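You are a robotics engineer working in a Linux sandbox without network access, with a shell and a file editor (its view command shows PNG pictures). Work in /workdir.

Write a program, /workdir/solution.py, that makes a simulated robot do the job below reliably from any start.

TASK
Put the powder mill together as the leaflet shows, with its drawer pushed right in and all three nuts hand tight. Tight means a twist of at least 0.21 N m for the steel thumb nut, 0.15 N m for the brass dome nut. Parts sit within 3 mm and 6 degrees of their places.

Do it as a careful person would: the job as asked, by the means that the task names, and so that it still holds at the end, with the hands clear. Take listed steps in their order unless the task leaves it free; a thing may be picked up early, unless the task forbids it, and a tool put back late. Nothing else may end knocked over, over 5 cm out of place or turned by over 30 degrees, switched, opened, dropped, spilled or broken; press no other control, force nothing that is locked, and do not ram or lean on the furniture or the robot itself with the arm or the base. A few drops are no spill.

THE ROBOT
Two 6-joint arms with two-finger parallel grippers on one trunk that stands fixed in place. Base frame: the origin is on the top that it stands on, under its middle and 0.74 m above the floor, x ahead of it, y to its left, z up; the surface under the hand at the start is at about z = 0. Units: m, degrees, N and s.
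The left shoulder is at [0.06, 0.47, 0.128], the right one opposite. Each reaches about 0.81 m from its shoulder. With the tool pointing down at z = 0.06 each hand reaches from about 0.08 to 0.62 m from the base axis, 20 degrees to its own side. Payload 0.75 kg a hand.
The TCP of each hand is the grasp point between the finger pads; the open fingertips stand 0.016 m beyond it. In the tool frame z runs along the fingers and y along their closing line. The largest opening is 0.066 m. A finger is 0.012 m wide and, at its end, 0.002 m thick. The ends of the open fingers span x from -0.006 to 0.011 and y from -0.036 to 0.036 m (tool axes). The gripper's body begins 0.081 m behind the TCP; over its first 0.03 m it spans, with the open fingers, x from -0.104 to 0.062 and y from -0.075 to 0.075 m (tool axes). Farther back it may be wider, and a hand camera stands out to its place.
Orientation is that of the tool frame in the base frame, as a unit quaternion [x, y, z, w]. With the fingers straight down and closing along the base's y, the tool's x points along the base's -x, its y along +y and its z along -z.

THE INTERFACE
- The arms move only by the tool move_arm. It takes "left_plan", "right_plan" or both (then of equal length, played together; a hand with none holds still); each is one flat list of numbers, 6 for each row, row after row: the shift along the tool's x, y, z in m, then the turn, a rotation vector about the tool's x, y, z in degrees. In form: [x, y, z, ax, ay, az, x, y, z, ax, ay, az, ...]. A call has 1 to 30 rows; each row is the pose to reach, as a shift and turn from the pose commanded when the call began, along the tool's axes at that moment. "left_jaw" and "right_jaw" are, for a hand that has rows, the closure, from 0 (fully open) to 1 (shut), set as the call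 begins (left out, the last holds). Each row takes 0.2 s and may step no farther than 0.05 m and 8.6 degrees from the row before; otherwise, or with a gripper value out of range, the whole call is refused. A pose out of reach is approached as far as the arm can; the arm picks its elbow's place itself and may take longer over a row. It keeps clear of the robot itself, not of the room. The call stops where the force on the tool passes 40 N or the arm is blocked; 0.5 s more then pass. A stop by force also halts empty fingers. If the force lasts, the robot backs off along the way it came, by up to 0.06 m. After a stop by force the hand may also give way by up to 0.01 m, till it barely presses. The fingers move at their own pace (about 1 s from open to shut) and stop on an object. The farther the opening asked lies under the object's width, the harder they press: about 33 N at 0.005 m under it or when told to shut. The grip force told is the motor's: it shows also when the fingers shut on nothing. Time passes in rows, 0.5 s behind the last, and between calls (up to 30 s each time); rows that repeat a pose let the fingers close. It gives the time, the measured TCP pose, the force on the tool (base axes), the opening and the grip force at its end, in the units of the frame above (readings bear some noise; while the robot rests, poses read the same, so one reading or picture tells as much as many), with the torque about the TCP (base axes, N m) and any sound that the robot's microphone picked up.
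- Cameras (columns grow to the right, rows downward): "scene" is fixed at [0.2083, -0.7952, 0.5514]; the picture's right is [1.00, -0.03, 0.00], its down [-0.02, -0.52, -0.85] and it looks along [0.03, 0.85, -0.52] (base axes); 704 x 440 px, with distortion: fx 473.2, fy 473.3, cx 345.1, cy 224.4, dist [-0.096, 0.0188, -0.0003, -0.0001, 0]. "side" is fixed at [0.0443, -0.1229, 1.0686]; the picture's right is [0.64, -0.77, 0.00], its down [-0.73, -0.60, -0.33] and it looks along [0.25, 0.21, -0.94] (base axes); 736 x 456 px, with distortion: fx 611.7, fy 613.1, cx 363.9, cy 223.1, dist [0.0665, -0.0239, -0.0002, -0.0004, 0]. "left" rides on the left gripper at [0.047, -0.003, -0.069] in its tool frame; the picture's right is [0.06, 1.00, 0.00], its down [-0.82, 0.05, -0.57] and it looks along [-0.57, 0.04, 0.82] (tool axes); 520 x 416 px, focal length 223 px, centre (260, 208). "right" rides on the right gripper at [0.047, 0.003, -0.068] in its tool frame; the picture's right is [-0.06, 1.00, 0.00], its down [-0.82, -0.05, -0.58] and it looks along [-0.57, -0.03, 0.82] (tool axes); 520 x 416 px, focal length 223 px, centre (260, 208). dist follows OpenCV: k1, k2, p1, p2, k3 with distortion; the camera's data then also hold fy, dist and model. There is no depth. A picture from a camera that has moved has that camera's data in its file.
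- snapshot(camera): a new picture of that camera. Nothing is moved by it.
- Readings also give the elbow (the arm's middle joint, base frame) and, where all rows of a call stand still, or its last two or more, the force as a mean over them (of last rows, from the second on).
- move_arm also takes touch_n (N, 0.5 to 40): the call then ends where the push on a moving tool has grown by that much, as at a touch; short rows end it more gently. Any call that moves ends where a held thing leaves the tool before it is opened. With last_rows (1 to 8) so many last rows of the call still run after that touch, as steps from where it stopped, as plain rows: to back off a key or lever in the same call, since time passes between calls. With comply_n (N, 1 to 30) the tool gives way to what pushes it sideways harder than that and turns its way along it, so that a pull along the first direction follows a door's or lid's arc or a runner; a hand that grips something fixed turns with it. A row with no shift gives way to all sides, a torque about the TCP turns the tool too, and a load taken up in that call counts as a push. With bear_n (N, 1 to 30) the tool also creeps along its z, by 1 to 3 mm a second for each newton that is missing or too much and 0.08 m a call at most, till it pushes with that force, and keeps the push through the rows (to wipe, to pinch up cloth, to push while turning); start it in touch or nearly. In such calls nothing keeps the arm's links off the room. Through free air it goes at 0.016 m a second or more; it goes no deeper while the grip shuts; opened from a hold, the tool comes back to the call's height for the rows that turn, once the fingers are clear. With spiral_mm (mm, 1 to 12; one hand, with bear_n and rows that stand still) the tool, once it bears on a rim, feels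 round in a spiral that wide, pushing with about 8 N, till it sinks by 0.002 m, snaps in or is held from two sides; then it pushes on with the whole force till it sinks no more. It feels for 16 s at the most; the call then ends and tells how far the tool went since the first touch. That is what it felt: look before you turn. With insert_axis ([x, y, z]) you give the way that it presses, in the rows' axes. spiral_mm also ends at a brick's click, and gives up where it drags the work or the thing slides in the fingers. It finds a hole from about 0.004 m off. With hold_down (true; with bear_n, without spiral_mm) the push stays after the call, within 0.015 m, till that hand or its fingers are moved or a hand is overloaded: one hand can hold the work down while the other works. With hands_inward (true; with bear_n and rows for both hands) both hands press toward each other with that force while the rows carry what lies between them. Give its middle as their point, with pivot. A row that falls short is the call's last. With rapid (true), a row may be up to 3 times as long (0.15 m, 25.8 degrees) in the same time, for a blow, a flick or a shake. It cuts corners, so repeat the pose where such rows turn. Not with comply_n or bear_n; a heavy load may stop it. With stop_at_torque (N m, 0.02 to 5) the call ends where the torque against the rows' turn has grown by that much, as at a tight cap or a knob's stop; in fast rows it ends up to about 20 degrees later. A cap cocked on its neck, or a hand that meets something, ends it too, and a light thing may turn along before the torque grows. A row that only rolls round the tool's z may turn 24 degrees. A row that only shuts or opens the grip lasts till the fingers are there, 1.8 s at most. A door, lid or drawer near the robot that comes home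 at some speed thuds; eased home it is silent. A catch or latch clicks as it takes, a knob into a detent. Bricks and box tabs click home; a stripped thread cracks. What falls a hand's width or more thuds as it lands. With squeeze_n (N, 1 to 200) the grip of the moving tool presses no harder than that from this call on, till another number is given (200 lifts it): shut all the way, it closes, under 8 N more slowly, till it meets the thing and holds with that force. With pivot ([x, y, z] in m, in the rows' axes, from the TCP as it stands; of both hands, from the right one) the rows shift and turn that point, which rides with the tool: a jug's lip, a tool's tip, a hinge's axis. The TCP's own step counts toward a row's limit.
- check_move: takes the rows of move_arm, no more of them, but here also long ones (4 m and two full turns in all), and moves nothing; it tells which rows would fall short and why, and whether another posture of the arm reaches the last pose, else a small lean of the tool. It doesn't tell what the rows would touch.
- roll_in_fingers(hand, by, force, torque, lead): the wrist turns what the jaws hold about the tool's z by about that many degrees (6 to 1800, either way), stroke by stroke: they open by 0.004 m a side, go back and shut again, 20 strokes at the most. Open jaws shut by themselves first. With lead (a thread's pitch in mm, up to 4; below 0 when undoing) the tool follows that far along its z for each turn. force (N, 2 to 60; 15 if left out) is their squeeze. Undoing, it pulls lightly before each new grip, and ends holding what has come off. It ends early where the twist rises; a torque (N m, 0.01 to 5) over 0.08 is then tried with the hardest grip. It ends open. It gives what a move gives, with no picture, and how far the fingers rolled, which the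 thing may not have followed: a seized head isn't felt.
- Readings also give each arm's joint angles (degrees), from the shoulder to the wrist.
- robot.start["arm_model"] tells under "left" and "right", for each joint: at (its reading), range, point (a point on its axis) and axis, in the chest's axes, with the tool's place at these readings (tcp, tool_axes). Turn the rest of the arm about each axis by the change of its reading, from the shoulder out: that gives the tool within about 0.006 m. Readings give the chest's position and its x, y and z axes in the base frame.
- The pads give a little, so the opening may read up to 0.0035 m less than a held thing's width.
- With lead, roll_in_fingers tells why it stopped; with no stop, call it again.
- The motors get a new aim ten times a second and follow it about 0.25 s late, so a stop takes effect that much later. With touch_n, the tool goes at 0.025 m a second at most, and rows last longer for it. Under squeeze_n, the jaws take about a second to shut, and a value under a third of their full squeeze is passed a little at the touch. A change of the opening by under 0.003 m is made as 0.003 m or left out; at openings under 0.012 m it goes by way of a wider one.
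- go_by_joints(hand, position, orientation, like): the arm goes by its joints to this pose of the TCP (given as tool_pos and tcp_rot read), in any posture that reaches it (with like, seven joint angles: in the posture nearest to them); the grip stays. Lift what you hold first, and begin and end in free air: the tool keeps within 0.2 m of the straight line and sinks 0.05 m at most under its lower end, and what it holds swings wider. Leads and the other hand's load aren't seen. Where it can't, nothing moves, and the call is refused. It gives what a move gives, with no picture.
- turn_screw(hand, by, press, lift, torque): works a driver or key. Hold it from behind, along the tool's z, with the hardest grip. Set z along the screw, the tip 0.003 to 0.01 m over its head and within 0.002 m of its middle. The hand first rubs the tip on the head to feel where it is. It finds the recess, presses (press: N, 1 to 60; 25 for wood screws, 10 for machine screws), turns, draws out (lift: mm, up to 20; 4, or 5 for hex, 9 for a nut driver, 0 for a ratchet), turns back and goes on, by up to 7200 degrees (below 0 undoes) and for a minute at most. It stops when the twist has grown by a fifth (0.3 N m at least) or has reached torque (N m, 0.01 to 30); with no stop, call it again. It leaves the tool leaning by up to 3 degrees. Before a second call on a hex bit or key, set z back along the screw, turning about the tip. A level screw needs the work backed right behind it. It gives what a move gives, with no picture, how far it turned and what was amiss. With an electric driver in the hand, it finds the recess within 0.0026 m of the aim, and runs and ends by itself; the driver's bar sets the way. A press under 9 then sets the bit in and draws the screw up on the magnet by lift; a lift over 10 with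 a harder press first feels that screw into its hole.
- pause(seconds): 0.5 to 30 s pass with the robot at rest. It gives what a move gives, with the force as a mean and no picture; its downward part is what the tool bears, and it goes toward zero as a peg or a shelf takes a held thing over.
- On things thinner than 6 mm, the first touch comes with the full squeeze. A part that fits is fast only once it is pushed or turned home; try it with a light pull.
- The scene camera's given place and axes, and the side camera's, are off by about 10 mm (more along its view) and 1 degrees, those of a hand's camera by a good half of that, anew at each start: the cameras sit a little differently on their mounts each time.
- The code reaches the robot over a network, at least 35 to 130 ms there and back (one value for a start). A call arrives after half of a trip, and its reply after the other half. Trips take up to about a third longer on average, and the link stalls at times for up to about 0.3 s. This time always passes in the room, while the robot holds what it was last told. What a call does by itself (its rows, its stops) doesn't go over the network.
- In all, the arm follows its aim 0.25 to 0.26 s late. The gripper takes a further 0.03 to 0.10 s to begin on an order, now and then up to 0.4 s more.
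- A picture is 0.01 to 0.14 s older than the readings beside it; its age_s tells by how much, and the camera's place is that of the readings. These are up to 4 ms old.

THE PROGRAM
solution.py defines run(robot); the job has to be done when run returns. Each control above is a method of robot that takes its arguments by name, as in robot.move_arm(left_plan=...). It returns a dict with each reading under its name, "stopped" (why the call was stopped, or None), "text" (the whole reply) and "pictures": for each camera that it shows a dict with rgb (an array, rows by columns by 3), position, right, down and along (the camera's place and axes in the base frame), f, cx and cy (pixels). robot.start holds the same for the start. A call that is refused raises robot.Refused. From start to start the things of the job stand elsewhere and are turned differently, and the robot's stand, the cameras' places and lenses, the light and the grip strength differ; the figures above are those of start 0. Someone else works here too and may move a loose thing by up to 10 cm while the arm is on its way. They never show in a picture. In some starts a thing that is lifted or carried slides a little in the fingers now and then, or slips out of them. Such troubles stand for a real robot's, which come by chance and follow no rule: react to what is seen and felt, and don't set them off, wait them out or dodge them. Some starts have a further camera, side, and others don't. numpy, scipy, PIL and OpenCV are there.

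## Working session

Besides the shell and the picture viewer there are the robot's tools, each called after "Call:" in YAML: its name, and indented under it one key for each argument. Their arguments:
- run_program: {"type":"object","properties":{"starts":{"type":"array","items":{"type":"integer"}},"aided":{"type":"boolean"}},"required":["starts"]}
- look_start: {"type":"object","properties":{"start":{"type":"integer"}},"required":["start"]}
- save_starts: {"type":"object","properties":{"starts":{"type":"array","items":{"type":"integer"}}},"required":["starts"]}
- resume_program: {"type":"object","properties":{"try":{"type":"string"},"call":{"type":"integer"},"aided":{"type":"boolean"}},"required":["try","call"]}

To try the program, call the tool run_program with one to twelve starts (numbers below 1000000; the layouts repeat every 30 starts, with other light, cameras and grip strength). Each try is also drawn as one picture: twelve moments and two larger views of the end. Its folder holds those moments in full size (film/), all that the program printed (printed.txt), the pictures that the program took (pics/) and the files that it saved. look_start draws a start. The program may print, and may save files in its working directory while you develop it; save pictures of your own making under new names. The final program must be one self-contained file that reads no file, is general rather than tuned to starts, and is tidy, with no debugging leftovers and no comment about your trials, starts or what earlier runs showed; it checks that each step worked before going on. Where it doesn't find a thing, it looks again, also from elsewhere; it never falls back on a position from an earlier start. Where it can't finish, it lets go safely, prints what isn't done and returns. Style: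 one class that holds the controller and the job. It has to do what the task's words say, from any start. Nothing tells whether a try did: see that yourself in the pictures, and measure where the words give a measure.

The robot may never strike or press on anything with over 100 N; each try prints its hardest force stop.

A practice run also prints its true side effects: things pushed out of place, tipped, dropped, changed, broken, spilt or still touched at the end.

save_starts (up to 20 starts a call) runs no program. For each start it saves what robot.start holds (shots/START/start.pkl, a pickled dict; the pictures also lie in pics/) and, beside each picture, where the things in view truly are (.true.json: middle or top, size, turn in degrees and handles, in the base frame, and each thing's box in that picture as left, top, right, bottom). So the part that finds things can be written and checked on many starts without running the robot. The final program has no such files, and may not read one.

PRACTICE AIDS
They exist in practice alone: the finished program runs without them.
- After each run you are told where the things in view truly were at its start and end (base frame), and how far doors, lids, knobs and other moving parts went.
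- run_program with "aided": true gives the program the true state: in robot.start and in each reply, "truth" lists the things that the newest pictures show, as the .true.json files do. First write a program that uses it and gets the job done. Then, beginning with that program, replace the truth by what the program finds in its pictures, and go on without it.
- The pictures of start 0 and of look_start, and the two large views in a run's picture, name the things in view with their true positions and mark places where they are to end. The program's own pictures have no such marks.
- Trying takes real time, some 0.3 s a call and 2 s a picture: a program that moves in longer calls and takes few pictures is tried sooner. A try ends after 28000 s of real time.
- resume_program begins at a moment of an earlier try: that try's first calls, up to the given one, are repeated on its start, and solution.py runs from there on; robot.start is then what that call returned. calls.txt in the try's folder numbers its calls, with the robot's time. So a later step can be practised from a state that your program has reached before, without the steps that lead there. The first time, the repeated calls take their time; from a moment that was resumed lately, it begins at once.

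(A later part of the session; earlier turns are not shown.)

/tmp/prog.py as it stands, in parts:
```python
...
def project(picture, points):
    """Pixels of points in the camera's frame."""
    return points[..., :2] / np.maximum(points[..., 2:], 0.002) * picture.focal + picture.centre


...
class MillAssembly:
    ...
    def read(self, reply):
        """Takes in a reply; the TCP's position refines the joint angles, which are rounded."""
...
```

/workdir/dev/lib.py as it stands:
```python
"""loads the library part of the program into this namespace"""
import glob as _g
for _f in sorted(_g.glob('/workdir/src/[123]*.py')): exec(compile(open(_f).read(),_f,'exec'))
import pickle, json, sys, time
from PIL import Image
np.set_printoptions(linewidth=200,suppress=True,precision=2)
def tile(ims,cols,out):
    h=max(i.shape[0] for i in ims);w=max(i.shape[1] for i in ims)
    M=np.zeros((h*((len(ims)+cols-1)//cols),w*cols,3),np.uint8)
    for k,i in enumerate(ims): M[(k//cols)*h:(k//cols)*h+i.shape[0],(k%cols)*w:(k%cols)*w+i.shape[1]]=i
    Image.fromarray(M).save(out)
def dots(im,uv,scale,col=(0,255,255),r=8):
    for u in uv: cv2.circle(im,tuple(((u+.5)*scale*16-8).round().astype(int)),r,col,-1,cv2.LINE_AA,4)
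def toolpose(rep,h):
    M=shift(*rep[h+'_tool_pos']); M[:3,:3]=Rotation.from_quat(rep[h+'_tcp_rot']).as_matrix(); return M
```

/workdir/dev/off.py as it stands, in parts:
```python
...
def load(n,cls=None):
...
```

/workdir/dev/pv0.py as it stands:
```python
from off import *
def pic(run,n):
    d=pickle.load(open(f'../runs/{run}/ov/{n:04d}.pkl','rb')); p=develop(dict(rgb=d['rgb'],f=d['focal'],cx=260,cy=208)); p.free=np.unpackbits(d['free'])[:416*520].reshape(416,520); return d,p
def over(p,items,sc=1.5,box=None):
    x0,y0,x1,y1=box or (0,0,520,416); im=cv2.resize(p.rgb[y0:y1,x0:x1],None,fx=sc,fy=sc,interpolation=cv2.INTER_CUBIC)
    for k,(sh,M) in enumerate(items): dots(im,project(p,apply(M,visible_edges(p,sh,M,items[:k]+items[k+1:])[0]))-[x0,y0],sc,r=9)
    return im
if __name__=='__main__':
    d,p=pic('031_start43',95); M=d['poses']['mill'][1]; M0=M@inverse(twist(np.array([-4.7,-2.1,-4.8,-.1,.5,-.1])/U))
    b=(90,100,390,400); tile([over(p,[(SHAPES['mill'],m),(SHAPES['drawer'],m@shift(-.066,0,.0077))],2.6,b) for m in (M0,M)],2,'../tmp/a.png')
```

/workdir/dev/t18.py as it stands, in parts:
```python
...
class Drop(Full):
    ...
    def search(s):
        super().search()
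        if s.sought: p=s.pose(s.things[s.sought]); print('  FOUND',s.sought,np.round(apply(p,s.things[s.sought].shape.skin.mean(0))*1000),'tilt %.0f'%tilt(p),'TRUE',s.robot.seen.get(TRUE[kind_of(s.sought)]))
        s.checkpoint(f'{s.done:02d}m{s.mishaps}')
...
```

Call:
run_program:
  starts: [72,73,74,75,76,77,78,79]
  aided: true

```text
start 72: the program ran to its end; ended at 754 s after 475 calls; force stops 0; side effects: none; picture: runs/035_start72/film.png
truly, at the start (base frame, m): powder drawer middle [0.429, 0.159, 0.017], turned -136.0 degrees; ring burr middle [0.387, 0.327, 0.011], turned -178.0 degrees; burr spindle middle [0.381, 0.257, 0.078], turned -92.0 degrees; brass hopper middle [0.162, -0.015, 0.027], turned -133.0 degrees; green bridge bar middle [0.18, -0.199, 0.006], turned -26.0 degrees; cream spacer collar middle [0.358, -0.253, 0.009], turned 36.0 degrees; red crank middle [0.301, -0.354, 0.022], turned 23.0 degrees; steel thumb nut middle [0.267, -0.103, 0.007], turned -149.0 degrees; steel thumb nut middle [0.386, -0.156, 0.007], turned -54.0 degrees; brass dome nut middle [0.32, -0.192, 0.011], turned -60.0 degrees; mill leaflet middle [0.608, 0.061, 0.133], turned -91.0 degrees
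truly, at the end (base frame, m): powder drawer middle [0.315, -0.017, 0.025], turned -92.0 degrees; ring burr middle [0.332, -0.017, 0.073], turned -2.0 degrees; burr spindle middle [0.373, 0.278, 0.026], turned -176.0 degrees; brass hopper middle [0.072, 0.087, 0.035], turned 50.0 degrees; green bridge bar middle [0.18, -0.199, 0.006], turned -26.0 degrees; cream spacer collar middle [0.358, -0.253, 0.009], turned 36.0 degrees; red crank middle [0.301, -0.354, 0.022], turned 23.0 degrees; steel thumb nut middle [0.267, -0.103, 0.007], turned -149.0 degrees; steel thumb nut middle [0.386, -0.156, 0.007], turned -54.0 degrees; brass dome nut middle [0.32, -0.192, 0.011], turned -60.0 degrees; red spring clip middle [0.277, 0.43, 0.016], turned -85.0 degrees; pale mould half middle [0.336, 0.518, 0.023], turned 3.0 degrees; red spring clip middle [0.372, 0.427, 0.016], turned -97.0 degrees; mould leaflet middle [0.595, 0.684, 0.133], turned -92.0 degrees
!! drops {'hopper': 12, 'spindle': 6, 'drawer': 13, 'crank': 14}
#339 put in the spindle: the spindle slipped out of the fingers
#367 put in the spindle: there is no way to take the spindle
#393 put in the spindle: there is no way to take the spindle
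#420 put in the spindle: there is no way to take the spindle
#447 put in the spindle: there is no way to take the spindle
#473 put in the spindle: there is no way to take the spindle
calls 475 steps 5 wall 1196 cpu 235 {'go_by_joints': (22, 93), 'snapshot': (164, 96), 'move_arm': (289, 673)}

start 73: the program ran to its end; ended at 1030 s after 707 calls; force stops 0; side effects: none; picture: runs/035_start73/film.png
truly, at the start (base frame, m): powder drawer middle [0.117, 0.146, 0.017], turned -139.0 degrees; ring burr middle [0.294, 0.326, 0.011], turned -37.0 degrees; burr spindle middle [0.372, 0.207, 0.078], turned -98.0 degrees; brass hopper middle [0.316, 0.062, 0.027], turned 132.0 degrees; green bridge bar middle [0.203, -0.213, 0.006], turned 176.0 degrees; cream spacer collar middle [0.196, -0.371, 0.009], turned -119.0 degrees; red crank middle [0.119, -0.004, 0.022], turned -120.0 degrees; steel thumb nut middle [0.334, -0.202, 0.007], turned -42.0 degrees; steel thumb nut middle [0.337, -0.277, 0.007], turned -12.0 degrees; brass dome nut middle [0.443, -0.377, 0.011], turned -155.0 degrees; mill leaflet middle [0.547, -0.007, 0.133], turned -102.0 degrees; red spring clip middle [0.287, 0.391, 0.016], turned -91.0 degrees; red spring clip middle [0.381, 0.378, 0.016], turned -103.0 degrees
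truly, at the end (base frame, m): powder drawer middle [0.276, -0.057, 0.025], turned -98.0 degrees; ring burr middle [0.294, -0.059, 0.073], turned -179.0 degrees; burr spindle middle [0.293, -0.059, 0.12], turned -122.0 degrees; brass hopper middle [0.294, -0.06, 0.097], turned -154.0 degrees; green bridge bar middle [0.293, -0.059, 0.136], turned -98.0 degrees; cream spacer collar middle [0.196, -0.371, 0.009], turned -119.0 degrees; red crank middle [0.211, 0.193, 0.022], turned 119.0 degrees; steel thumb nut middle [0.402, -0.098, 0.007], turned -39.0 degrees; steel thumb nut middle [0.301, -0.008, 0.156], turned 79.0 degrees; brass dome nut middle [0.443, -0.377, 0.011], turned -155.0 degrees; red spring clip middle [0.287, 0.391, 0.016], turned -91.0 degrees; pale mould half middle [0.355, 0.473, 0.023], turned -3.0 degrees; red spring clip middle [0.381, 0.378, 0.016], turned -103.0 degrees; mould leaflet middle [0.63, 0.61, 0.133], turned -98.0 degrees
!! drops {'thumb nut 2': 11, 'collar': 3, 'thumb nut 1': 11, 'bridge bar': 5}
#571 put in the thumb nut 2: there is no way to take the thumb nut 2
#600 put in the thumb nut 2: there is no way to take the thumb nut 2
#626 put in the thumb nut 2: there is no way to take the thumb nut 2
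#652 put in the thumb nut 2: there is no way to take the thumb nut 2
#679 put in the thumb nut 2: there is no way to take the thumb nut 2
#705 put in the thumb nut 2: there is no way to take the thumb nut 2
calls 707 steps 9 wall 1572 cpu 223 {'go_by_joints': (28, 108), 'snapshot': (243, 156), 'move_arm': (436, 984)}

start 74: the program ran to its end; ended at 1040 s after 663 calls; force stops 0; side effects: none; picture: runs/035_start74/film.png
truly, at the start (base frame, m): powder drawer middle [0.161, 0.021, 0.017], turned -156.0 degrees; ring burr middle [0.198, 0.133, 0.011], turned 119.0 degrees; burr spindle middle [0.351, 0.176, 0.078], turned -89.0 degrees; brass hopper middle [0.324, 0.028, 0.027], turned -114.0 degrees; green bridge bar middle [0.132, -0.132, 0.006], turned -46.0 degrees; cream spacer collar middle [0.284, -0.417, 0.009], turned -79.0 degrees; red crank middle [0.391, -0.433, 0.022], turned -121.0 degrees; steel thumb nut middle [0.099, -0.236, 0.007], turned 112.0 degrees; steel thumb nut middle [0.344, -0.311, 0.007], turned -78.0 degrees; brass dome nut middle [0.452, -0.312, 0.011], turned 152.0 degrees; pale mould half middle [0.295, 0.436, 0.023], turned 6.0 degrees; mould leaflet middle [0.546, 0.613, 0.133], turned -89.0 degrees; red spring clip middle [0.335, 0.346, 0.016], turned -94.0 degrees; red spring clip middle [0.24, 0.345, 0.016], turned -82.0 degrees; dark mould half middle [0.291, 0.786, 0.023], turned -3.0 degrees
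truly, at the end (base frame, m): powder drawer middle [0.297, -0.098, 0.025], turned -89.0 degrees; ring burr middle [0.314, -0.1, 0.073], turned 90.0 degrees; burr spindle middle [0.314, -0.1, 0.12], turned 163.0 degrees; brass hopper middle [0.315, -0.101, 0.097], turned 134.0 degrees; green bridge bar middle [0.315, -0.099, 0.136], turned -89.0 degrees; cream spacer collar middle [0.284, -0.417, 0.009], turned -79.0 degrees; red crank middle [0.391, -0.433, 0.022], turned -121.0 degrees; steel thumb nut middle [0.064, -0.357, 0.014], turned -162.0 degrees; steel thumb nut middle [0.314, -0.047, 0.156], turned -46.0 degrees; brass dome nut middle [0.452, -0.312, 0.011], turned 152.0 degrees; mill leaflet middle [0.593, -0.096, 0.133], turned -89.0 degrees; pale mould half middle [0.295, 0.436, 0.023], turned 6.0 degrees; red spring clip middle [0.24, 0.345, 0.016], turned -82.0 degrees; red spring clip middle [0.335, 0.346, 0.016], turned -94.0 degrees; mould leaflet middle [0.546, 0.613, 0.133], turned -89.0 degrees; dark mould half middle [0.291, 0.786, 0.023], turned -3.0 degrees
!! drops {'spindle': 6, 'thumb nut 2': 6, 'hopper': 13, 'crank': 7}
#504 put in the thumb nut 2: the thumb nut 2 slipped out of the fingers
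#536 put in the thumb nut 2: the left arm fell short: out of reach
#568 put in the thumb nut 2: the thumb nut 2 is not where it was
#601 put in the thumb nut 2: the left arm fell short: out of reach
#631 put in the thumb nut 2: there is no way to take the thumb nut 2
#659 put in the thumb nut 2: the thumb nut 2 is not where it was
calls 663 steps 9 wall 1551 cpu 233 {'go_by_joints': (24, 31), 'snapshot': (218, 145), 'move_arm': (421, 1046)}

start 75: the program ran to its end; ended at 761 s after 520 calls; force stops 0; side effects: none; picture: runs/035_start75/film.png
truly, at the start (base frame, m): powder drawer middle [0.163, -0.126, 0.017], turned -93.0 degrees; ring burr middle [0.4, 0.002, 0.011], turned 53.0 degrees; burr spindle middle [0.313, 0.098, 0.078], turned -77.0 degrees; brass hopper middle [0.19, 0.078, 0.027], turned 21.0 degrees; green bridge bar middle [0.256, -0.446, 0.006], turned -1.0 degrees; cream spacer collar middle [0.48, -0.546, 0.009], turned -177.0 degrees; red crank middle [0.418, -0.133, 0.022], turned -91.0 degrees; steel thumb nut middle [0.333, -0.325, 0.007], turned -153.0 degrees; steel thumb nut middle [0.46, -0.392, 0.007], turned 70.0 degrees; brass dome nut middle [0.407, -0.549, 0.011], turned -163.0 degrees; mould leaflet middle [0.411, 0.566, 0.133], turned -77.0 degrees; pale mould half middle [0.203, 0.34, 0.023], turned 18.0 degrees; red spring clip middle [0.261, 0.26, 0.016], turned -82.0 degrees; red spring clip middle [0.168, 0.24, 0.016], turned -70.0 degrees; dark mould half middle [0.126, 0.682, 0.023], turned 9.0 degrees
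truly, at the end (base frame, m): powder drawer middle [0.317, -0.183, 0.025], turned -78.0 degrees; ring burr middle [0.334, -0.179, 0.073], turned -154.0 degrees; burr spindle middle [0.334, -0.179, 0.12], turned -167.0 degrees; brass hopper middle [0.334, -0.179, 0.097], turned -163.0 degrees; green bridge bar middle [0.334, -0.179, 0.136], turned -77.0 degrees; cream spacer collar middle [0.48, -0.546, 0.009], turned -177.0 degrees; red crank middle [0.418, -0.133, 0.022], turned -91.0 degrees; steel thumb nut middle [0.307, -0.377, 0.007], turned 176.0 degrees; steel thumb nut middle [0.46, -0.392, 0.007], turned 70.0 degrees; brass dome nut middle [0.407, -0.549, 0.011], turned -163.0 degrees; mould leaflet middle [0.411, 0.566, 0.133], turned -77.0 degrees; pale mould half middle [0.203, 0.34, 0.023], turned 18.0 degrees; red spring clip middle [0.261, 0.26, 0.016], turned -82.0 degrees; red spring clip middle [0.168, 0.24, 0.016], turned -70.0 degrees; dark mould half middle [0.126, 0.682, 0.023], turned 9.0 degrees; mill leaflet middle [0.579, -0.076, 0.133], turned -77.0 degrees
!! drops {'thumb nut 1': 9, 'dome nut': 8, 'bridge bar': 11, 'drawer': 12}
#359 put in the thumb nut 1: the thumb nut 1 slipped out of the fingers
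#391 put in the thumb nut 1: the thumb nut 1 is not where it was
#424 put in the thumb nut 1: the thumb nut 1 is not where it was
#456 put in the thumb nut 1: the thumb nut 1 is not where it was
#486 put in the thumb nut 1: the thumb nut 1 is not where it was
#516 put in the thumb nut 1: the thumb nut 1 is not where it was
calls 520 steps 8 wall 1210 cpu 181 {'go_by_joints': (20, 17), 'snapshot': (176, 106), 'move_arm': (324, 824)}

start 76: the program ran to its end; ended at 587 s after 384 calls; force stops 0; side effects: none; picture: runs/035_start76/film.png
truly, at the start (base frame, m): powder drawer middle [0.238, 0.164, 0.017], turned 176.0 degrees; ring burr middle [0.451, 0.328, 0.011], turned 104.0 degrees; burr spindle middle [0.342, 0.291, 0.078], turned -82.0 degrees; brass hopper middle [0.112, 0.132, 0.027], turned 149.0 degrees; green bridge bar middle [0.131, -0.197, 0.006], turned 23.0 degrees; cream spacer collar middle [0.479, -0.087, 0.009], turned -157.0 degrees; red crank middle [0.186, -0.069, 0.022], turned -120.0 degrees; steel thumb nut middle [0.293, -0.08, 0.007], turned 173.0 degrees; steel thumb nut middle [0.426, -0.188, 0.007], turned -90.0 degrees; brass dome nut middle [0.486, -0.242, 0.011], turned 5.0 degrees; mill leaflet middle [0.609, 0.047, 0.133], turned -82.0 degrees; red spring clip middle [0.21, 0.445, 0.016], turned -75.0 degrees; red spring clip middle [0.304, 0.458, 0.016], turned -87.0 degrees
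truly, at the end (base frame, m): powder drawer middle [0.323, 0.01, 0.025], turned -82.0 degrees; ring burr middle [0.34, 0.013, 0.073], turned 45.0 degrees; burr spindle middle [0.34, 0.013, 0.12], turned -112.0 degrees; brass hopper middle [0.078, 0.048, 0.027], turned 163.0 degrees; green bridge bar middle [0.131, -0.197, 0.006], turned 23.0 degrees; cream spacer collar middle [0.479, -0.087, 0.009], turned -157.0 degrees; red crank middle [0.099, -0.123, 0.022], turned -179.0 degrees; steel thumb nut middle [0.293, -0.08, 0.007], turned 173.0 degrees; steel thumb nut middle [0.426, -0.188, 0.007], turned -90.0 degrees; brass dome nut middle [0.486, -0.242, 0.011], turned 5.0 degrees; mill leaflet middle [0.609, 0.047, 0.133], turned -82.0 degrees; red spring clip middle [0.21, 0.445, 0.016], turned -75.0 degrees
!! drops {'ring burr': 10, 'collar': 14, 'thumb nut 2': 14, 'hopper': 14}
#228 put in the hopper: the hopper slipped out of the fingers
#258 put in the hopper: the hopper is not where it was
#288 put in the hopper: the hopper is not where it was
#318 put in the hopper: the hopper is not where it was
#349 put in the hopper: the hopper is not where it was
#380 put in the hopper: the hopper is not where it was
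calls 384 steps 6 wall 961 cpu 162 {'go_by_joints': (16, 14), 'snapshot': (132, 80), 'move_arm': (236, 610)}

start 77: the program ran to its end; ended at 923 s after 682 calls; force stops 0; side effects: none; picture: runs/035_start77/film.png
truly, at the start (base frame, m): powder drawer middle [0.187, 0.044, 0.017], turned 103.0 degrees; ring burr middle [0.442, -0.092, 0.011], turned -120.0 degrees; burr spindle middle [0.365, 0.209, 0.078], turned -86.0 degrees; brass hopper middle [0.378, 0.106, 0.027], turned 180.0 degrees; green bridge bar middle [0.26, -0.232, 0.006], turned 14.0 degrees; cream spacer collar middle [0.464, -0.255, 0.009], turned 96.0 degrees; red crank middle [0.181, -0.078, 0.022], turned 114.0 degrees; steel thumb nut middle [0.313, -0.165, 0.007], turned -88.0 degrees; steel thumb nut middle [0.36, -0.244, 0.007], turned 3.0 degrees; brass dome nut middle [0.354, -0.301, 0.011], turned -16.0 degrees; mill leaflet middle [0.621, -0.048, 0.133], turned -86.0 degrees; red spring clip middle [0.243, 0.37, 0.016], turned -79.0 degrees; red spring clip middle [0.338, 0.377, 0.016], turned -91.0 degrees
truly, at the end (base frame, m): powder drawer middle [0.329, -0.069, 0.025], turned -86.0 degrees; ring burr middle [0.346, -0.069, 0.073], turned -155.0 degrees; burr spindle middle [0.346, -0.068, 0.12], turned 5.0 degrees; brass hopper middle [0.346, -0.07, 0.097], turned -79.0 degrees; green bridge bar middle [0.346, -0.068, 0.136], turned 94.0 degrees; cream spacer collar middle [0.346, -0.068, 0.151], turned 23.0 degrees; red crank middle [0.362, -0.033, 0.181], turned 65.0 degrees; steel thumb nut middle [0.35, -0.12, 0.157], turned -93.0 degrees; steel thumb nut middle [0.342, -0.017, 0.156], turned 128.0 degrees; brass dome nut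 middle [0.346, -0.067, 0.195], turned 19.0 degrees; pale mould half middle [0.292, 0.464, 0.023], turned 9.0 degrees; red spring clip middle [0.338, 0.377, 0.016], turned -91.0 degrees; red spring clip middle [0.243, 0.37, 0.016], turned -79.0 degrees; mould leaflet middle [0.531, 0.658, 0.133], turned -86.0 degrees; dark mould half middle [0.265, 0.813, 0.023], turned 0.0 degrees
!! drops {'bridge bar': 7, 'thumb nut 1': 14, 'collar': 11, 'crank': 10}
#169 put in the ring burr: the ring burr is not where it was
#233 put in the spindle: the spindle slipped out of the fingers
#362 put in the bridge bar: the bridge bar slipped out of the fingers
#443 put in the thumb nut 1: the thumb nut 1 slipped out of the fingers
#478 put in the thumb nut 1: the thumb nut 1 slipped out of the fingers
#568 put in the collar: the collar slipped out of the fingers
calls 682 steps 18 wall 1450 cpu 193 {'go_by_joints': (16, 14), 'snapshot': (211, 124), 'move_arm': (455, 1027)}

start 78: the program ran to its end; ended at 746 s after 489 calls; force stops 0; side effects: none; picture: runs/035_start78/film.png
truly, at the start (base frame, m): powder drawer middle [0.237, 0.096, 0.017], turned 93.0 degrees; ring burr middle [0.268, 0.228, 0.011], turned 47.0 degrees; burr spindle middle [0.365, 0.215, 0.078], turned -89.0 degrees; brass hopper middle [0.44, -0.016, 0.027], turned -156.0 degrees; green bridge bar middle [0.071, -0.213, 0.006], turned 161.0 degrees; cream spacer collar middle [0.276, -0.269, 0.009], turned -27.0 degrees; red crank middle [0.16, -0.006, 0.022], turned 59.0 degrees; steel thumb nut middle [0.214, -0.087, 0.007], turned 83.0 degrees; steel thumb nut middle [0.2, -0.196, 0.007], turned 51.0 degrees; brass dome nut middle [0.477, -0.304, 0.011], turned 94.0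 degrees; mill leaflet middle [0.616, -0.047, 0.133], turned -88.0 degrees; red spring clip middle [0.251, 0.382, 0.016], turned -82.0 degrees; red spring clip middle [0.346, 0.385, 0.016], turned -94.0 degrees
truly, at the end (base frame, m): powder drawer middle [0.315, -0.062, 0.025], turned -89.0 degrees; ring burr middle [0.332, -0.06, 0.073], turned 63.0 degrees; burr spindle middle [0.332, -0.061, 0.12], turned -128.0 degrees; brass hopper middle [0.521, -0.047, 0.049], turned -68.0 degrees; green bridge bar middle [0.071, -0.213, 0.006], turned 161.0 degrees; cream spacer collar middle [0.276, -0.269, 0.009], turned -27.0 degrees; red crank middle [0.126, 0.191, 0.022], turned 119.0 degrees; steel thumb nut middle [0.179, -0.281, 0.007], turned -38.0 degrees; steel thumb nut middle [0.2, -0.196, 0.007], turned 51.0 degrees; brass dome nut middle [0.477, -0.304, 0.011], turned 94.0 degrees; mill leaflet middle [0.633, -0.048, 0.133], turned -87.0 degrees; pale mould half middle [0.304, 0.474, 0.023], turned 6.0 degrees; red spring clip middle [0.251, 0.382, 0.016], turned -82.0 degrees; red spring clip middle [0.346, 0.385, 0.016], turned -94.0 degrees; mould leaflet middle [0.553, 0.655, 0.133], turned -89.0 degrees; dark mould half middle [0.295, 0.824, 0.023], turned -3.0 degrees
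!! drops {'collar': 11, 'spindle': 12, 'ring burr': 15, 'hopper': 9}
#325 put in the hopper: the hopper slipped out of the fingers
#357 put in the hopper: the hopper is not where it was
#389 put in the hopper: the hopper is not where it was
#421 put in the hopper: the hopper is not where it was
#453 put in the hopper: the hopper is not where it was
#485 put in the hopper: the hopper is not where it was
calls 489 steps 6 wall 1182 cpu 192 {'go_by_joints': (18, 16), 'snapshot': (161, 95), 'move_arm': (310, 782)}

start 79: the program ran to its end; ended at 1093 s after 779 calls; force stops 0; side effects: none; picture: runs/035_start79/film.png
truly, at the start (base frame, m): powder drawer middle [0.238, 0.171, 0.017], turned -179.0 degrees; ring burr middle [0.464, 0.301, 0.011], turned 81.0 degrees; burr spindle middle [0.366, 0.302, 0.078], turned -94.0 degrees; brass hopper middle [0.419, 0.089, 0.027], turned -9.0 degrees; green bridge bar middle [0.133, -0.068, 0.006], turned 174.0 degrees; cream spacer collar middle [0.432, -0.156, 0.009], turned -84.0 degrees; red crank middle [0.129, -0.219, 0.022], turned 115.0 degrees; steel thumb nut middle [0.349, -0.113, 0.007], turned -81.0 degrees; steel thumb nut middle [0.212, -0.137, 0.007], turned 177.0 degrees; brass dome nut middle [0.201, -0.321, 0.011], turned -11.0 degrees; mill leaflet middle [0.582, 0.009, 0.133], turned -94.0 degrees; red spring clip middle [0.364, 0.473, 0.016], turned -99.0 degrees; red spring clip middle [0.269, 0.48, 0.016], turned -87.0 degrees
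truly, at the end (base frame, m): powder drawer middle [0.288, 0.033, 0.025], turned -94.0 degrees; ring burr middle [0.305, 0.031, 0.073], turned -1.0 degrees; burr spindle middle [0.305, 0.031, 0.12], turned -125.0 degrees; brass hopper middle [0.305, 0.031, 0.097], turned 144.0 degrees; green bridge bar middle [0.305, 0.031, 0.136], turned 85.0 degrees; cream spacer collar middle [0.305, 0.031, 0.151], turned -80.0 degrees; red crank middle [0.283, 0.0, 0.182], turned -125.0 degrees; steel thumb nut middle [0.3, -0.021, 0.157], turned 47.0 degrees; steel thumb nut middle [0.309, 0.083, 0.156], turned 52.0 degrees; brass dome nut middle [0.305, 0.031, 0.195], turned -158.0 degrees; red spring clip middle [0.269, 0.48, 0.016], turned -87.0 degrees; red spring clip middle [0.364, 0.473, 0.016], turned -99.0 degrees; pale mould half middle [0.332, 0.565, 0.023], turned 1.0 degrees; mould leaflet middle [0.597, 0.72, 0.133], turned -94.0 degrees
!! drops {'hopper': 15, 'ring burr': 11, 'dome nut': 6, 'bridge bar': 4}
#286 put in the hopper: the hopper is not where it was
#326 put in the hopper: the fingers missed the hopper
#363 put in the hopper: the right arm has no free way
#477 put in the bridge bar: the bridge bar slipped out of the fingers
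#510 put in the bridge bar: the bridge bar is not where it was
#724 put in the dome nut: the dome nut slipped out of the fingers
calls 779 steps 18 wall 1684 cpu 219 {'go_by_joints': (20, 20), 'snapshot': (241, 146), 'move_arm': (518, 1204)}
```

```bash
cd /workdir/runs; for s in 72 73 74 75 76 77 78 79; do echo == $s; grep -E 'DROP|FOUND|^!! #' 035_start$s/log.txt | sed -e 's/put in the //' -e 's/out of the fingers//' | grep -v slipped | cut -c1-170 | awk '{k=substr($0,1,22); c[k]++; if ($1=="!!") {k=$3 $4 $NF; d[k]++; if (d[k]<2) print} else if (c[k]<3) print}' | head -16; done
```

```text
== 72
  DROP hopper [162.  35.  32.]
  FOUND hopper [162.  36.  65.] tilt 0 TRUE [([0.072, 0.087, 0.035], 50.0, 65)]
!! #71 start the drawer: the hopper is not where it was
  FOUND hopper [68. 89. 37.] tilt 66 TRUE [([0.072, 0.087, 0.035], 50.0, 65)]
  DROP drawer [430. 142.  28.]
  FOUND drawer [430. 144.  17.] tilt 0 TRUE [([0.429, 0.146, 0.017], -134.0, 0)]
  FOUND ring burr [384. 330.  10.] tilt 0 TRUE [([0.386, 0.328, 0.011], 179.0, 0)]
  DROP spindle [399. 184.  48.]
  FOUND spindle [493. 578.   9.] tilt 93 TRUE [([0.373, 0.278, 0.026], -176.0, 94)]
!! #367 spindle: there is no way to take the spindle
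  FOUND spindle [507. 174.   9.] tilt 93 TRUE [([0.373, 0.278, 0.026], -176.0, 94)]
  FOUND spindle [507. 172.   9.] tilt 93 TRUE [([0.373, 0.278, 0.026], -176.0, 94)]
  FOUND spindle [489. 596.   9.] tilt 93 TRUE [([0.373, 0.278, 0.026], -176.0, 94)]
  FOUND spindle [481. 583.   9.] tilt 93 TRUE [([0.373, 0.278, 0.026], -176.0, 94)]
== 73
  FOUND drawer [109. 144.  17.] tilt 0 TRUE [([0.115, 0.148, 0.017], -139.0, 0)]
  DROP bridge bar [ 274. -214.  131.]
  FOUND bridge bar [ 273. -224.    6.] tilt 0 TRUE [([0.28, -0.224, 0.006], 145.0, 0)]
  DROP thumb nut 1 [ 340. -100.  154.]
  FOUND thumb nut 1 [394. -96.   7.] tilt 0 TRUE [([0.402, -0.098, 0.007], -39.0, 0), ([0.335, -0.296, 0.007], 37.0, 0)]
!! #406 thumb nut 1: there is no way to take the thumb nut 1
  FOUND thumb nut 1 [394. -96.   7.] tilt 0 TRUE [([0.402, -0.098, 0.007], -39.0, 0), ([0.335, -0.296, 0.007], 37.0, 0)]
  FOUND thumb nut 1 [ 329. -295.    7.] tilt 0 TRUE [([0.402, -0.098, 0.007], -39.0, 0), ([0.335, -0.296, 0.007], 37.0, 0)]
!! #571 thumb nut 2: there is no way to take the thumb nut 2
  FOUND thumb nut 1 [292.  -7. 156.] tilt 0 TRUE [([0.402, -0.098, 0.007], -39.0, 0), ([0.301, -0.008, 0.156], 79.0, 0)]
  FOUND thumb nut 1 [292.  -7. 156.] tilt 0 TRUE [([0.402, -0.098, 0.007], -39.0, 0), ([0.301, -0.008, 0.156], 79.0, 0)]
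== 74
  DROP spindle [369. 145.  80.]
  FOUND spindle [301. 132.   9.] tilt 93 TRUE [([0.287, 0.13, 0.009], -100.0, 94)]
  DROP hopper [236.  -4. 135.]
  FOUND hopper [233.  11. 161.] tilt 31 TRUE [([0.058, 0.095, 0.035], -20.0, 65)]
!! #295 hopper: the hopper is not where it was
  FOUND hopper [233.  11. 161.] tilt 31 TRUE [([0.058, 0.095, 0.035], -20.0, 65)]
  FOUND hopper [62. 97. 37.] tilt 66 TRUE [([0.058, 0.095, 0.035], -20.0, 65)]
  DROP thumb nut 2 [ 194. -167.  141.]
  FOUND thumb nut 2 [314. 544.  14.] tilt 90 TRUE [([0.064, -0.357, 0.014], -162.0, 90), ([0.314, -0.047, 0.156], -46.0, 0)]
!! #536 thumb nut 2: the left arm fell short: out of reach
  FOUND thumb nut 2 [ 390. -128.   14.] tilt 90 TRUE [([0.064, -0.357, 0.014], -162.0, 90), ([0.314, -0.047, 0.156], -46.0, 0)]
!! #568 thumb nut 2: the thumb nut 2 is not where it was
  FOUND thumb nut 2 [316. 545.  14.] tilt 90 TRUE [([0.064, -0.357, 0.014], -162.0, 90), ([0.314, -0.047, 0.156], -46.0, 0)]
  FOUND thumb nut 2 [ 391. -107.   14.] tilt 90 TRUE [([0.064, -0.357, 0.014], -162.0, 90), ([0.314, -0.047, 0.156], -46.0, 0)]
!! #631 thumb nut 2: there is no way to take the thumb nut 2
== 75
  DROP drawer [ 177. -173.   37.]
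  FOUND drawer [ 173. -175.   17.] tilt 0 TRUE [([0.165, -0.175, 0.017], -92.0, 0)]
  FOUND ring burr [402.   2.  10.] tilt 0 TRUE [([0.399, 0.001, 0.011], 55.0, 0)]
  DROP bridge bar [ 401. -331.  156.]
  FOUND bridge bar [ 401. -329.    6.] tilt 0 TRUE [([0.398, -0.33, 0.006], 73.0, 0)]
  DROP thumb nut 1 [ 261. -303.  144.]
  FOUND thumb nut 1 [ 311. -376.    7.] tilt 0 TRUE [([0.307, -0.377, 0.007], 176.0, 180), ([0.46, -0.392, 0.007], 70.0, 0)]
!! #391 thumb nut 1: the thumb nut 1 is not where it was
  FOUND thumb nut 1 [ 311. -376.    7.] tilt 0 TRUE [([0.307, -0.377, 0.007], 176.0, 180), ([0.46, -0.392, 0.007], 70.0, 0)]
== 76
  DROP ring burr [455. 199. 155.]
  FOUND ring burr [359. 173.  10.] tilt 0 TRUE [([0.355, 0.17, 0.011], 82.0, 0)]
  DROP hopper [213. 112. 140.]
  FOUND hopper [224. 114. 171.] tilt 18 TRUE [([0.078, 0.048, 0.027], 163.0, 180)]
!! #258 hopper: the hopper is not where it was
  FOUND hopper [224. 114. 171.] tilt 18 TRUE [([0.078, 0.048, 0.027], 163.0, 180)]
== 77
  DROP crank [ 176. -142.   29.]
  FOUND crank [ 154. -105.   12.] tilt 0 TRUE [([0.157, -0.108, 0.022], 117.0, 0)]
!! #169 ring burr: the ring burr is not where it was
  FOUND ring burr [ 486. -127.   10.] tilt 0 TRUE [([0.486, -0.126, 0.011], -128.0, 0)]
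  FOUND spindle [366. 208.  71.] tilt 0 TRUE [([0.366, 0.209, 0.078], -81.0, 0)]
  DROP bridge bar [ 285. -193.  115.]
  FOUND bridge bar [ 276. -222.    6.] tilt 0 TRUE [([0.286, -0.191, 0.121], -15.0, 1)]
  DROP thumb nut 1 [ 254. -203.  130.]
  FOUND thumb nut 1 [ 254. -196.    7.] tilt 0 TRUE [([0.254, -0.195, 0.007], -19.0, 0), ([0.36, -0.244, 0.007], 3.0, 0)]
  FOUND thumb nut 1 [ 360. -245.    7.] tilt 0 TRUE [([0.254, -0.197, 0.007], -24.0, 0), ([0.36, -0.244, 0.007], 3.0, 0)]
  DROP collar [ 402. -120.  182.]
  FOUND collar [ 510. -212.   12.] tilt 90 TRUE [([0.51, -0.21, 0.011], -92.0, 90)]
== 78
  DROP ring burr [193. 128.  26.]
  FOUND ring burr [198. 137.  10.] tilt 0 TRUE [([0.202, 0.134, 0.011], 106.0, 0)]
  DROP spindle [310.  91.  61.]
  FOUND spindle [378. 165.   9.] tilt 93 TRUE [([0.387, 0.165, 0.009], -32.0, 94)]
  DROP hopper [431. -46. 106.]
  FOUND hopper [422. -43. 135.] tilt 18 TRUE [([0.521, -0.047, 0.049], -68.0, 131)]
!! #357 hopper: the hopper is not where it was
  FOUND hopper [422. -43. 135.] tilt 18 TRUE [([0.521, -0.047, 0.049], -68.0, 131)]
== 79
  DROP ring burr [406. 166. 131.]
  FOUND ring burr [384. 186.  10.] tilt 0 TRUE [([0.387, 0.186, 0.011], 79.0, 0)]
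  DROP hopper [356.  31. 194.]
  FOUND hopper [357.  32. 225.] tilt 2 TRUE [([0.482, -0.226, 0.035], -80.0, 65)]
!! #255 hopper: the hopper is not where it was
  FOUND hopper [357.  32. 225.] tilt 2 TRUE [([0.482, -0.226, 0.035], -80.0, 65)]
  FOUND hopper [ 478. -232.   37.] tilt 66 TRUE [([0.482, -0.226, 0.035], -80.0, 65)]
!! #326 hopper: the fingers missed the hopper
  FOUND hopper [ 484. -226.   37.] tilt 65 TRUE [([0.485, -0.207, 0.035], 11.0, 64)]
!! #363 hopper: the right arm has no free way
  FOUND hopper [ 339. -280.   30.] tilt 0 TRUE [([0.343, -0.278, 0.027], -96.0, 0)]
  DROP bridge bar [162. -66.  84.]
  FOUND bridge bar [168. -73.   6.] tilt 0 TRUE [([0.172, -0.072, 0.006], -179.0, 0)]
!! #510 bridge bar: the bridge bar is not where it was
  FOUND bridge bar [116. -91.   6.] tilt 0 TRUE [([0.12, -0.09, 0.006], -180.0, 0)]
  DROP dome nut [ 222. -286.   99.]
```

```bash
cd /workdir/dev; cat ov2.py; grep -A6 'FOUND thumb nut 1' ../runs/035_start75/log.txt | head -8 | cut -c1-200;  grep -B8 '#326 put' ../runs/035_start79/log.txt | cut -c1-200; grep -B8 '#363 put' ../runs/035_start79/log.txt | cut -c1-200; ls ../runs/035_start72/ov | tr '\n' ' ' | sed 's/.pkl//g' | cut -c1-700
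```

```text
"""ov2.py scale run:n ... : plain beside marked"""
import sys,pickle,numpy as np,cv2
from lib import tile,dots
ims=[]; sc=float(sys.argv[1])
for a in sys.argv[2:]:
    run,n=a.split(':'); d=pickle.load(open(f'/workdir/runs/{run}/ov/{int(n):04d}.pkl','rb')); im=cv2.resize(d['rgb'],None,fx=sc,fy=sc,interpolation=cv2.INTER_CUBIC); ims.append(im.copy())
    dots(im,d['edges'],sc,r=int(9)); cv2.putText(im,a,(5,20),0,.7,(255,255,0),2); ims.append(im)
tile(ims,2,'/workdir/tmp/a.png')
  FOUND thumb nut 1 [ 311. -376.    7.] tilt 0 TRUE [([0.307, -0.377, 0.007], 176.0, 180), ([0.46, -0.392, 0.007], 70.0, 0)]
== checkpoint 08m1 call 387 t=533.8
 take thumb nut 1 right pinch [0. 0. 7.] cost 0.0+0.8+2.0
  #389 fit thumb nut 1 True a=[0.44 0.44] d=[-1.4 -1.2 -0.4  0.1  0.  -0. ]
    settle 1 err [0.4 0.1 0. ] rot 0.1 elbow 134
  #391 fit thumb nut 1 False a=[0.26 0.25] d=[ 0.  0.  0. -0. -0. -0.]
!! #391 put in the thumb nut 1: the thumb nut 1 is not where it was
--
 located hopper[ 459. -211.] bridge bar[130. -69.] thumb nut 1[ 210. -138.] thumb nut 2[ 347. -114.] collar[ 355. -147.] crank[ 143. -255.] dome nut[ 199. -322.] missing []
  FOUND hopper [ 478. -232.   37.] tilt 66 TRUE [([0.482, -0.226, 0.035], -80.0, 65)]
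== checkpoint 06m3 call 313 t=474.9
 take hopper right pinch [ 0.  41.4 46. ] cost 2.6+1.6+1.9
  #316 fit hopper True a=[0.72] d=[-1.9 -7.1 -1.7  1.1  1.   0.3]
    settle 5 err [1.7 0.  6.6] rot 1.2 elbow 82
  #322 fit hopper True a=[0.65 0.65] d=[ 0.9 -2.4  0.5  0.3 -0.4  0.2]
    settle 3 err [ 0.2 -0.2 -1.2] rot 0.3 elbow 84
!! #326 put in the hopper: the fingers missed the hopper
 take hopper right pinch [ 0.  41.4 46. ] cost 3.5+1.5+1.9
  #357 fit hopper True a=[0.43 0.64] d=[  3.7 -15.9 -11.2  -8.4   1.2  -1.7]
    settle 1 err [-0.8 -0.3  1. ] rot 0.3 elbow 86
  #359 fit hopper True a=[0.67] d=[-0.1  0.3 -0.5 -1.7  0.  -0.5]
    settle 1 err [ 0.2 -0.2 -0.8] rot 0.2 elbow 89
  taken w 0.0043 true [ 191.  -221.7  -30. ] y12 t62 est [ 183.4 -203.5   23.6] y133 t64.1
  #363 fit hopper True a=[0.37 0.6  0.6 ] d=[-3.8  0.6 -3.8  0.3  5.9  0.1]
     load true [ 191.  -221.7   -7. ] y7 t58 est [ 181.8 -202.2   46.3] y131 t58.4 w 0.0032
!! #363 put in the hopper: the right arm has no free way
0007 0009 0011 0013 0015 0017 0019 0021 0023 0025 0027 0029 0031 0033 0037 0046 0048 0050 0052 0054 0056 0058 0060 0062 0064 0066 0068 0071 0077 0079 0081 0083 0085 0087 0089 0091 0093 0095 0097 0099 0101 0107 0113 0122 0124 0126 0128 0130 0132 0135 0137 0139 0141 0143 0145 0147 0150 0154 0156 0160 0167 0172 0174 0178 0181 0186 0201 0206 0209 0212 0232 0235 0238 0248 0250 0252 0254 0256 0258 0261 0263 0265 0267 0269 0271 0273 0277 0282 0284 0290 0292 0299 0303 0305 0309 0312 0318 0320 0326 0329 0331 0333 0345 0347 0349 0351 0353 0355 0357 0359 0361 0363 0365 0367 0371 0373 0375 0377 0379 0381 0383 0385 0387 0389 0391 0393 0397 0399 0401 0403 0405 0407 0410 0412 0414 0416 0418 0420 0424 0426 
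```

```bash
cd /workdir/dev; cat > ov3.py <<'EOF'
"""ov3.py scale cols run:n ... : marked only"""
import sys,pickle,numpy as np,cv2
from lib import tile,dots
ims=[]; sc=float(sys.argv[1])
for a in sys.argv[3:]:
    run,n=a.split(':'); d=pickle.load(open(f'/workdir/runs/{run}/ov/{int(n):04d}.pkl','rb')); im=cv2.resize(d['rgb'],None,fx=sc,fy=sc,interpolation=cv2.INTER_CUBIC)
    dots(im,d['edges'],sc,r=7); cv2.putText(im,a,(5,20),0,.6,(255,255,0),2); ims.append(im)
tile(ims,int(sys.argv[2]),'/workdir/tmp/a.png')
EOF
python ov3.py 1 3 035_start75:389 035_start75:391 035_start79:322 035_start72:347 035_start79:357 035_start72:353
```

```text
(no output)
```

View /workdir/tmp/a.png

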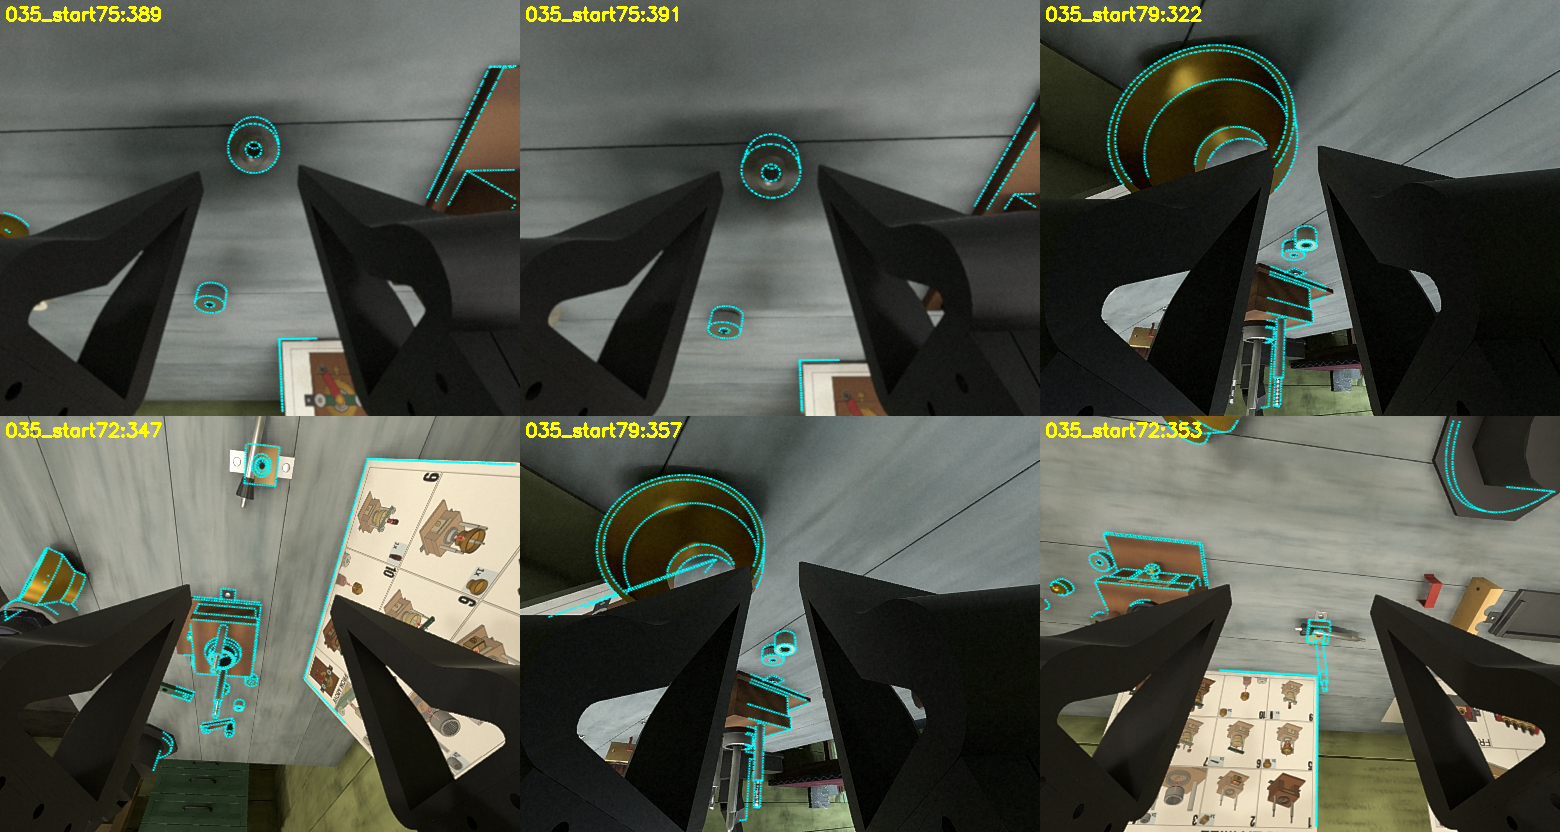

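```bash
cd /workdir/dev; cat > lc0.py <<'EOF'
from pv0 import *
ims=[]
for n in (389,391):
    d,p=pic('035_start75',n); M=d['poses']['thumb nut 1'][1]; c=project(p,M[:3,3]).astype(int)
    b=(c[0]-55,c[1]-50,c[0]+55,c[1]+60); im=cv2.resize(p.rgb[b[1]:b[3],b[0]:b[2]],None,fx=4,fy=4,interpolation=cv2.INTER_CUBIC); ims+=[np.clip(im*1.8,0,255).astype(np.uint8)]
tile(ims,2,'../tmp/a.png')
EOF
python lc0.py; cd ../runs; python - <<'EOF'
import re,glob,numpy as np
R={}
for f in glob.glob('0[23][0-9]_start*/log.txt'):
    if int(f[:3])<28: continue
    L=open(f).read().splitlines(); k=None
    for l in L:
        if l.startswith(' take '): k=0
        elif 'taken' in l or l.startswith('!!'): k=None
        elif k is not None and (m:=re.search(r'fit (.*) (True|False) a=\[(.*?)\]',l)) and m[1]!='mill':
            R.setdefault((m[1].rstrip(' 12'),k),[]).append((max(map(float,m[3].split())),f[:3]+f[9:11])); k+=1
for k in sorted(R): print(k,len(R[k]),sorted(R[k])[:9])
EOF
```

```text
('bridge bar', 0) 49 [(0.48, '03356'), (0.52, '03575'), (0.55, '02838'), (0.58, '02842'), (0.58, '03144'), (0.59, '03144'), (0.59, '03149'), (0.59, '03153'), (0.59, '03579')]
('bridge bar', 1) 49 [(0.08, '03579'), (0.52, '03356'), (0.52, '03575'), (0.53, '03573'), (0.58, '02838'), (0.58, '02842'), (0.59, '03150'), (0.59, '03356'), (0.61, '03144')]
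('collar', 0) 42 [(0.08, '03154'), (0.63, '03577'), (0.75, '03363'), (0.77, '03359'), (0.77, '03364'), (0.8, '02835'), (0.81, '02834'), (0.81, '02842'), (0.82, '02839')]
('collar', 1) 41 [(0.54, '03577'), (0.67, '02836'), (0.69, '03359'), (0.72, '03363'), (0.74, '03144'), (0.74, '03366'), (0.75, '02840'), (0.75, '02858'), (0.75, '03579')]
('crank', 0) 59 [(0.2, '03148'), (0.21, '03148'), (0.29, '03148'), (0.29, '03148'), (0.3, '03148'), (0.58, '03364'), (0.59, '02840'), (0.6, '02834'), (0.6, '02842')]
('crank', 1) 54 [(0.51, '03364'), (0.56, '02840'), (0.57, '02842'), (0.58, '02834'), (0.6, '02835'), (0.6, '03145'), (0.6, '03153'), (0.6, '03357'), (0.6, '03577')]
('dome nut', 0) 34 [(0.61, '02831'), (0.68, '03152'), (0.69, '03364'), (0.7, '02842'), (0.71, '03153'), (0.71, '03577'), (0.72, '03151'), (0.73, '03356'), (0.74, '02834')]
('dome nut', 1) 34 [(0.57, '02831'), (0.61, '03363'), (0.64, '03356'), (0.65, '03150'), (0.67, '02842'), (0.67, '03151'), (0.69, '03364'), (0.7, '02840'), (0.7, '03152')]
('drawer', 0) 102 [(0.09, '02842'), (0.17, '02835'), (0.6, '03143'), (0.61, '03143'), (0.62, '03143'), (0.64, '03573'), (0.65, '03143'), (0.65, '03143'), (0.66, '03143')]
('drawer', 1) 100 [(0.5, '03143'), (0.56, '03143'), (0.56, '03143'), (0.56, '03143'), (0.61, '03143'), (0.61, '03143'), (0.61, '03579'), (0.62, '03149'), (0.62, '03573')]
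('hopper', 0) 70 [(-0.02, '03578'), (-0.0, '03576'), (-0.0, '03576'), (0.01, '03576'), (0.02, '03576'), (0.05, '03578'), (0.05, '03578'), (0.06, '03572'), (0.06, '03574')]
('hopper', 1) 53 [(0.65, '03579'), (0.67, '03579'), (0.72, '03579'), (0.74, '03154'), (0.74, '03572'), (0.75, '03574'), (0.76, '02842'), (0.76, '03360'), (0.77, '03578')]
('ring burr', 0) 69 [(0.03, '03357'), (0.1, '03153'), (0.6, '03577'), (0.62, '03578'), (0.65, '03576'), (0.66, '03152'), (0.68, '02840'), (0.68, '03148'), (0.68, '03576')]
('ring burr', 1) 67 [(0.29, '03577'), (0.6, '03366'), (0.61, '03578'), (0.62, '03359'), (0.62, '03576'), (0.62, '03576'), (0.63, '02834'), (0.63, '03364'), (0.64, '03146')]
('spindle', 0) 58 [(0.23, '02830'), (0.23, '02830'), (0.24, '02830'), (0.24, '02830'), (0.27, '02841'), (0.27, '02841'), (0.45, '02841'), (0.48, '02841'), (0.49, '03147')]
('spindle', 1) 49 [(0.38, '02836'), (0.47, '03574'), (0.48, '03360'), (0.49, '03144'), (0.5, '03144'), (0.51, '02830'), (0.51, '03147'), (0.51, '03356'), (0.52, '02835')]
('thumb nut', 0) 96 [(0.19, '03574'), (0.28, '03574'), (0.33, '03575'), (0.35, '03575'), (0.38, '03575'), (0.39, '03575'), (0.42, '03357'), (0.43, '03355'), (0.43, '03356')]
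('thumb nut', 1) 90 [(0.23, '03575'), (0.23, '03575'), (0.26, '03575'), (0.35, '02858'), (0.35, '03150'), (0.35, '03574'), (0.39, '03355'), (0.4, '03145'), (0.41, '03356')]
```

View /workdir/tmp/a.png

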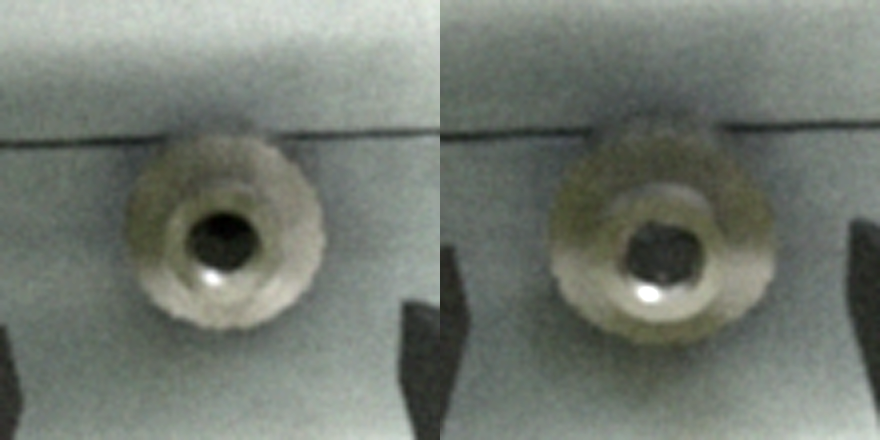

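```bash
cd /workdir/dev; cat > lc1.py <<'EOF'
from pv0 import *
import re,glob
ims=[]
for run in ['028_start58','031_start50','033_start55','031_start45','033_start56','033_start60','033_start61','033_start63','035_start77','031_start52','031_start53','028_start34']:
    L=open(f'../runs/{run}/log.txt').read(); m=re.findall(r'#(\d+) fit thumb nut 1 \w+ a=\[(\S+)',L); n=int(m[1][0])
    d,p=pic(run,n); M=d['poses']['thumb nut 1'][1]; c=project(p,M[:3,3]).astype(int)
    b=(c[0]-50,c[1]-40,c[0]+50,c[1]+60); im=cv2.resize(p.rgb[b[1]:b[3],b[0]:b[2]],None,fx=2.4,fy=2.4,interpolation=cv2.INTER_CUBIC); im=np.clip(im*1.4,0,255).astype(np.uint8); cv2.putText(im,m[1][1],(3,15),0,.5,(255,255,0),1); ims.append(im)
tile(ims,6,'../tmp/a.png')
EOF
python lc1.py
```

```text
(no output)
```

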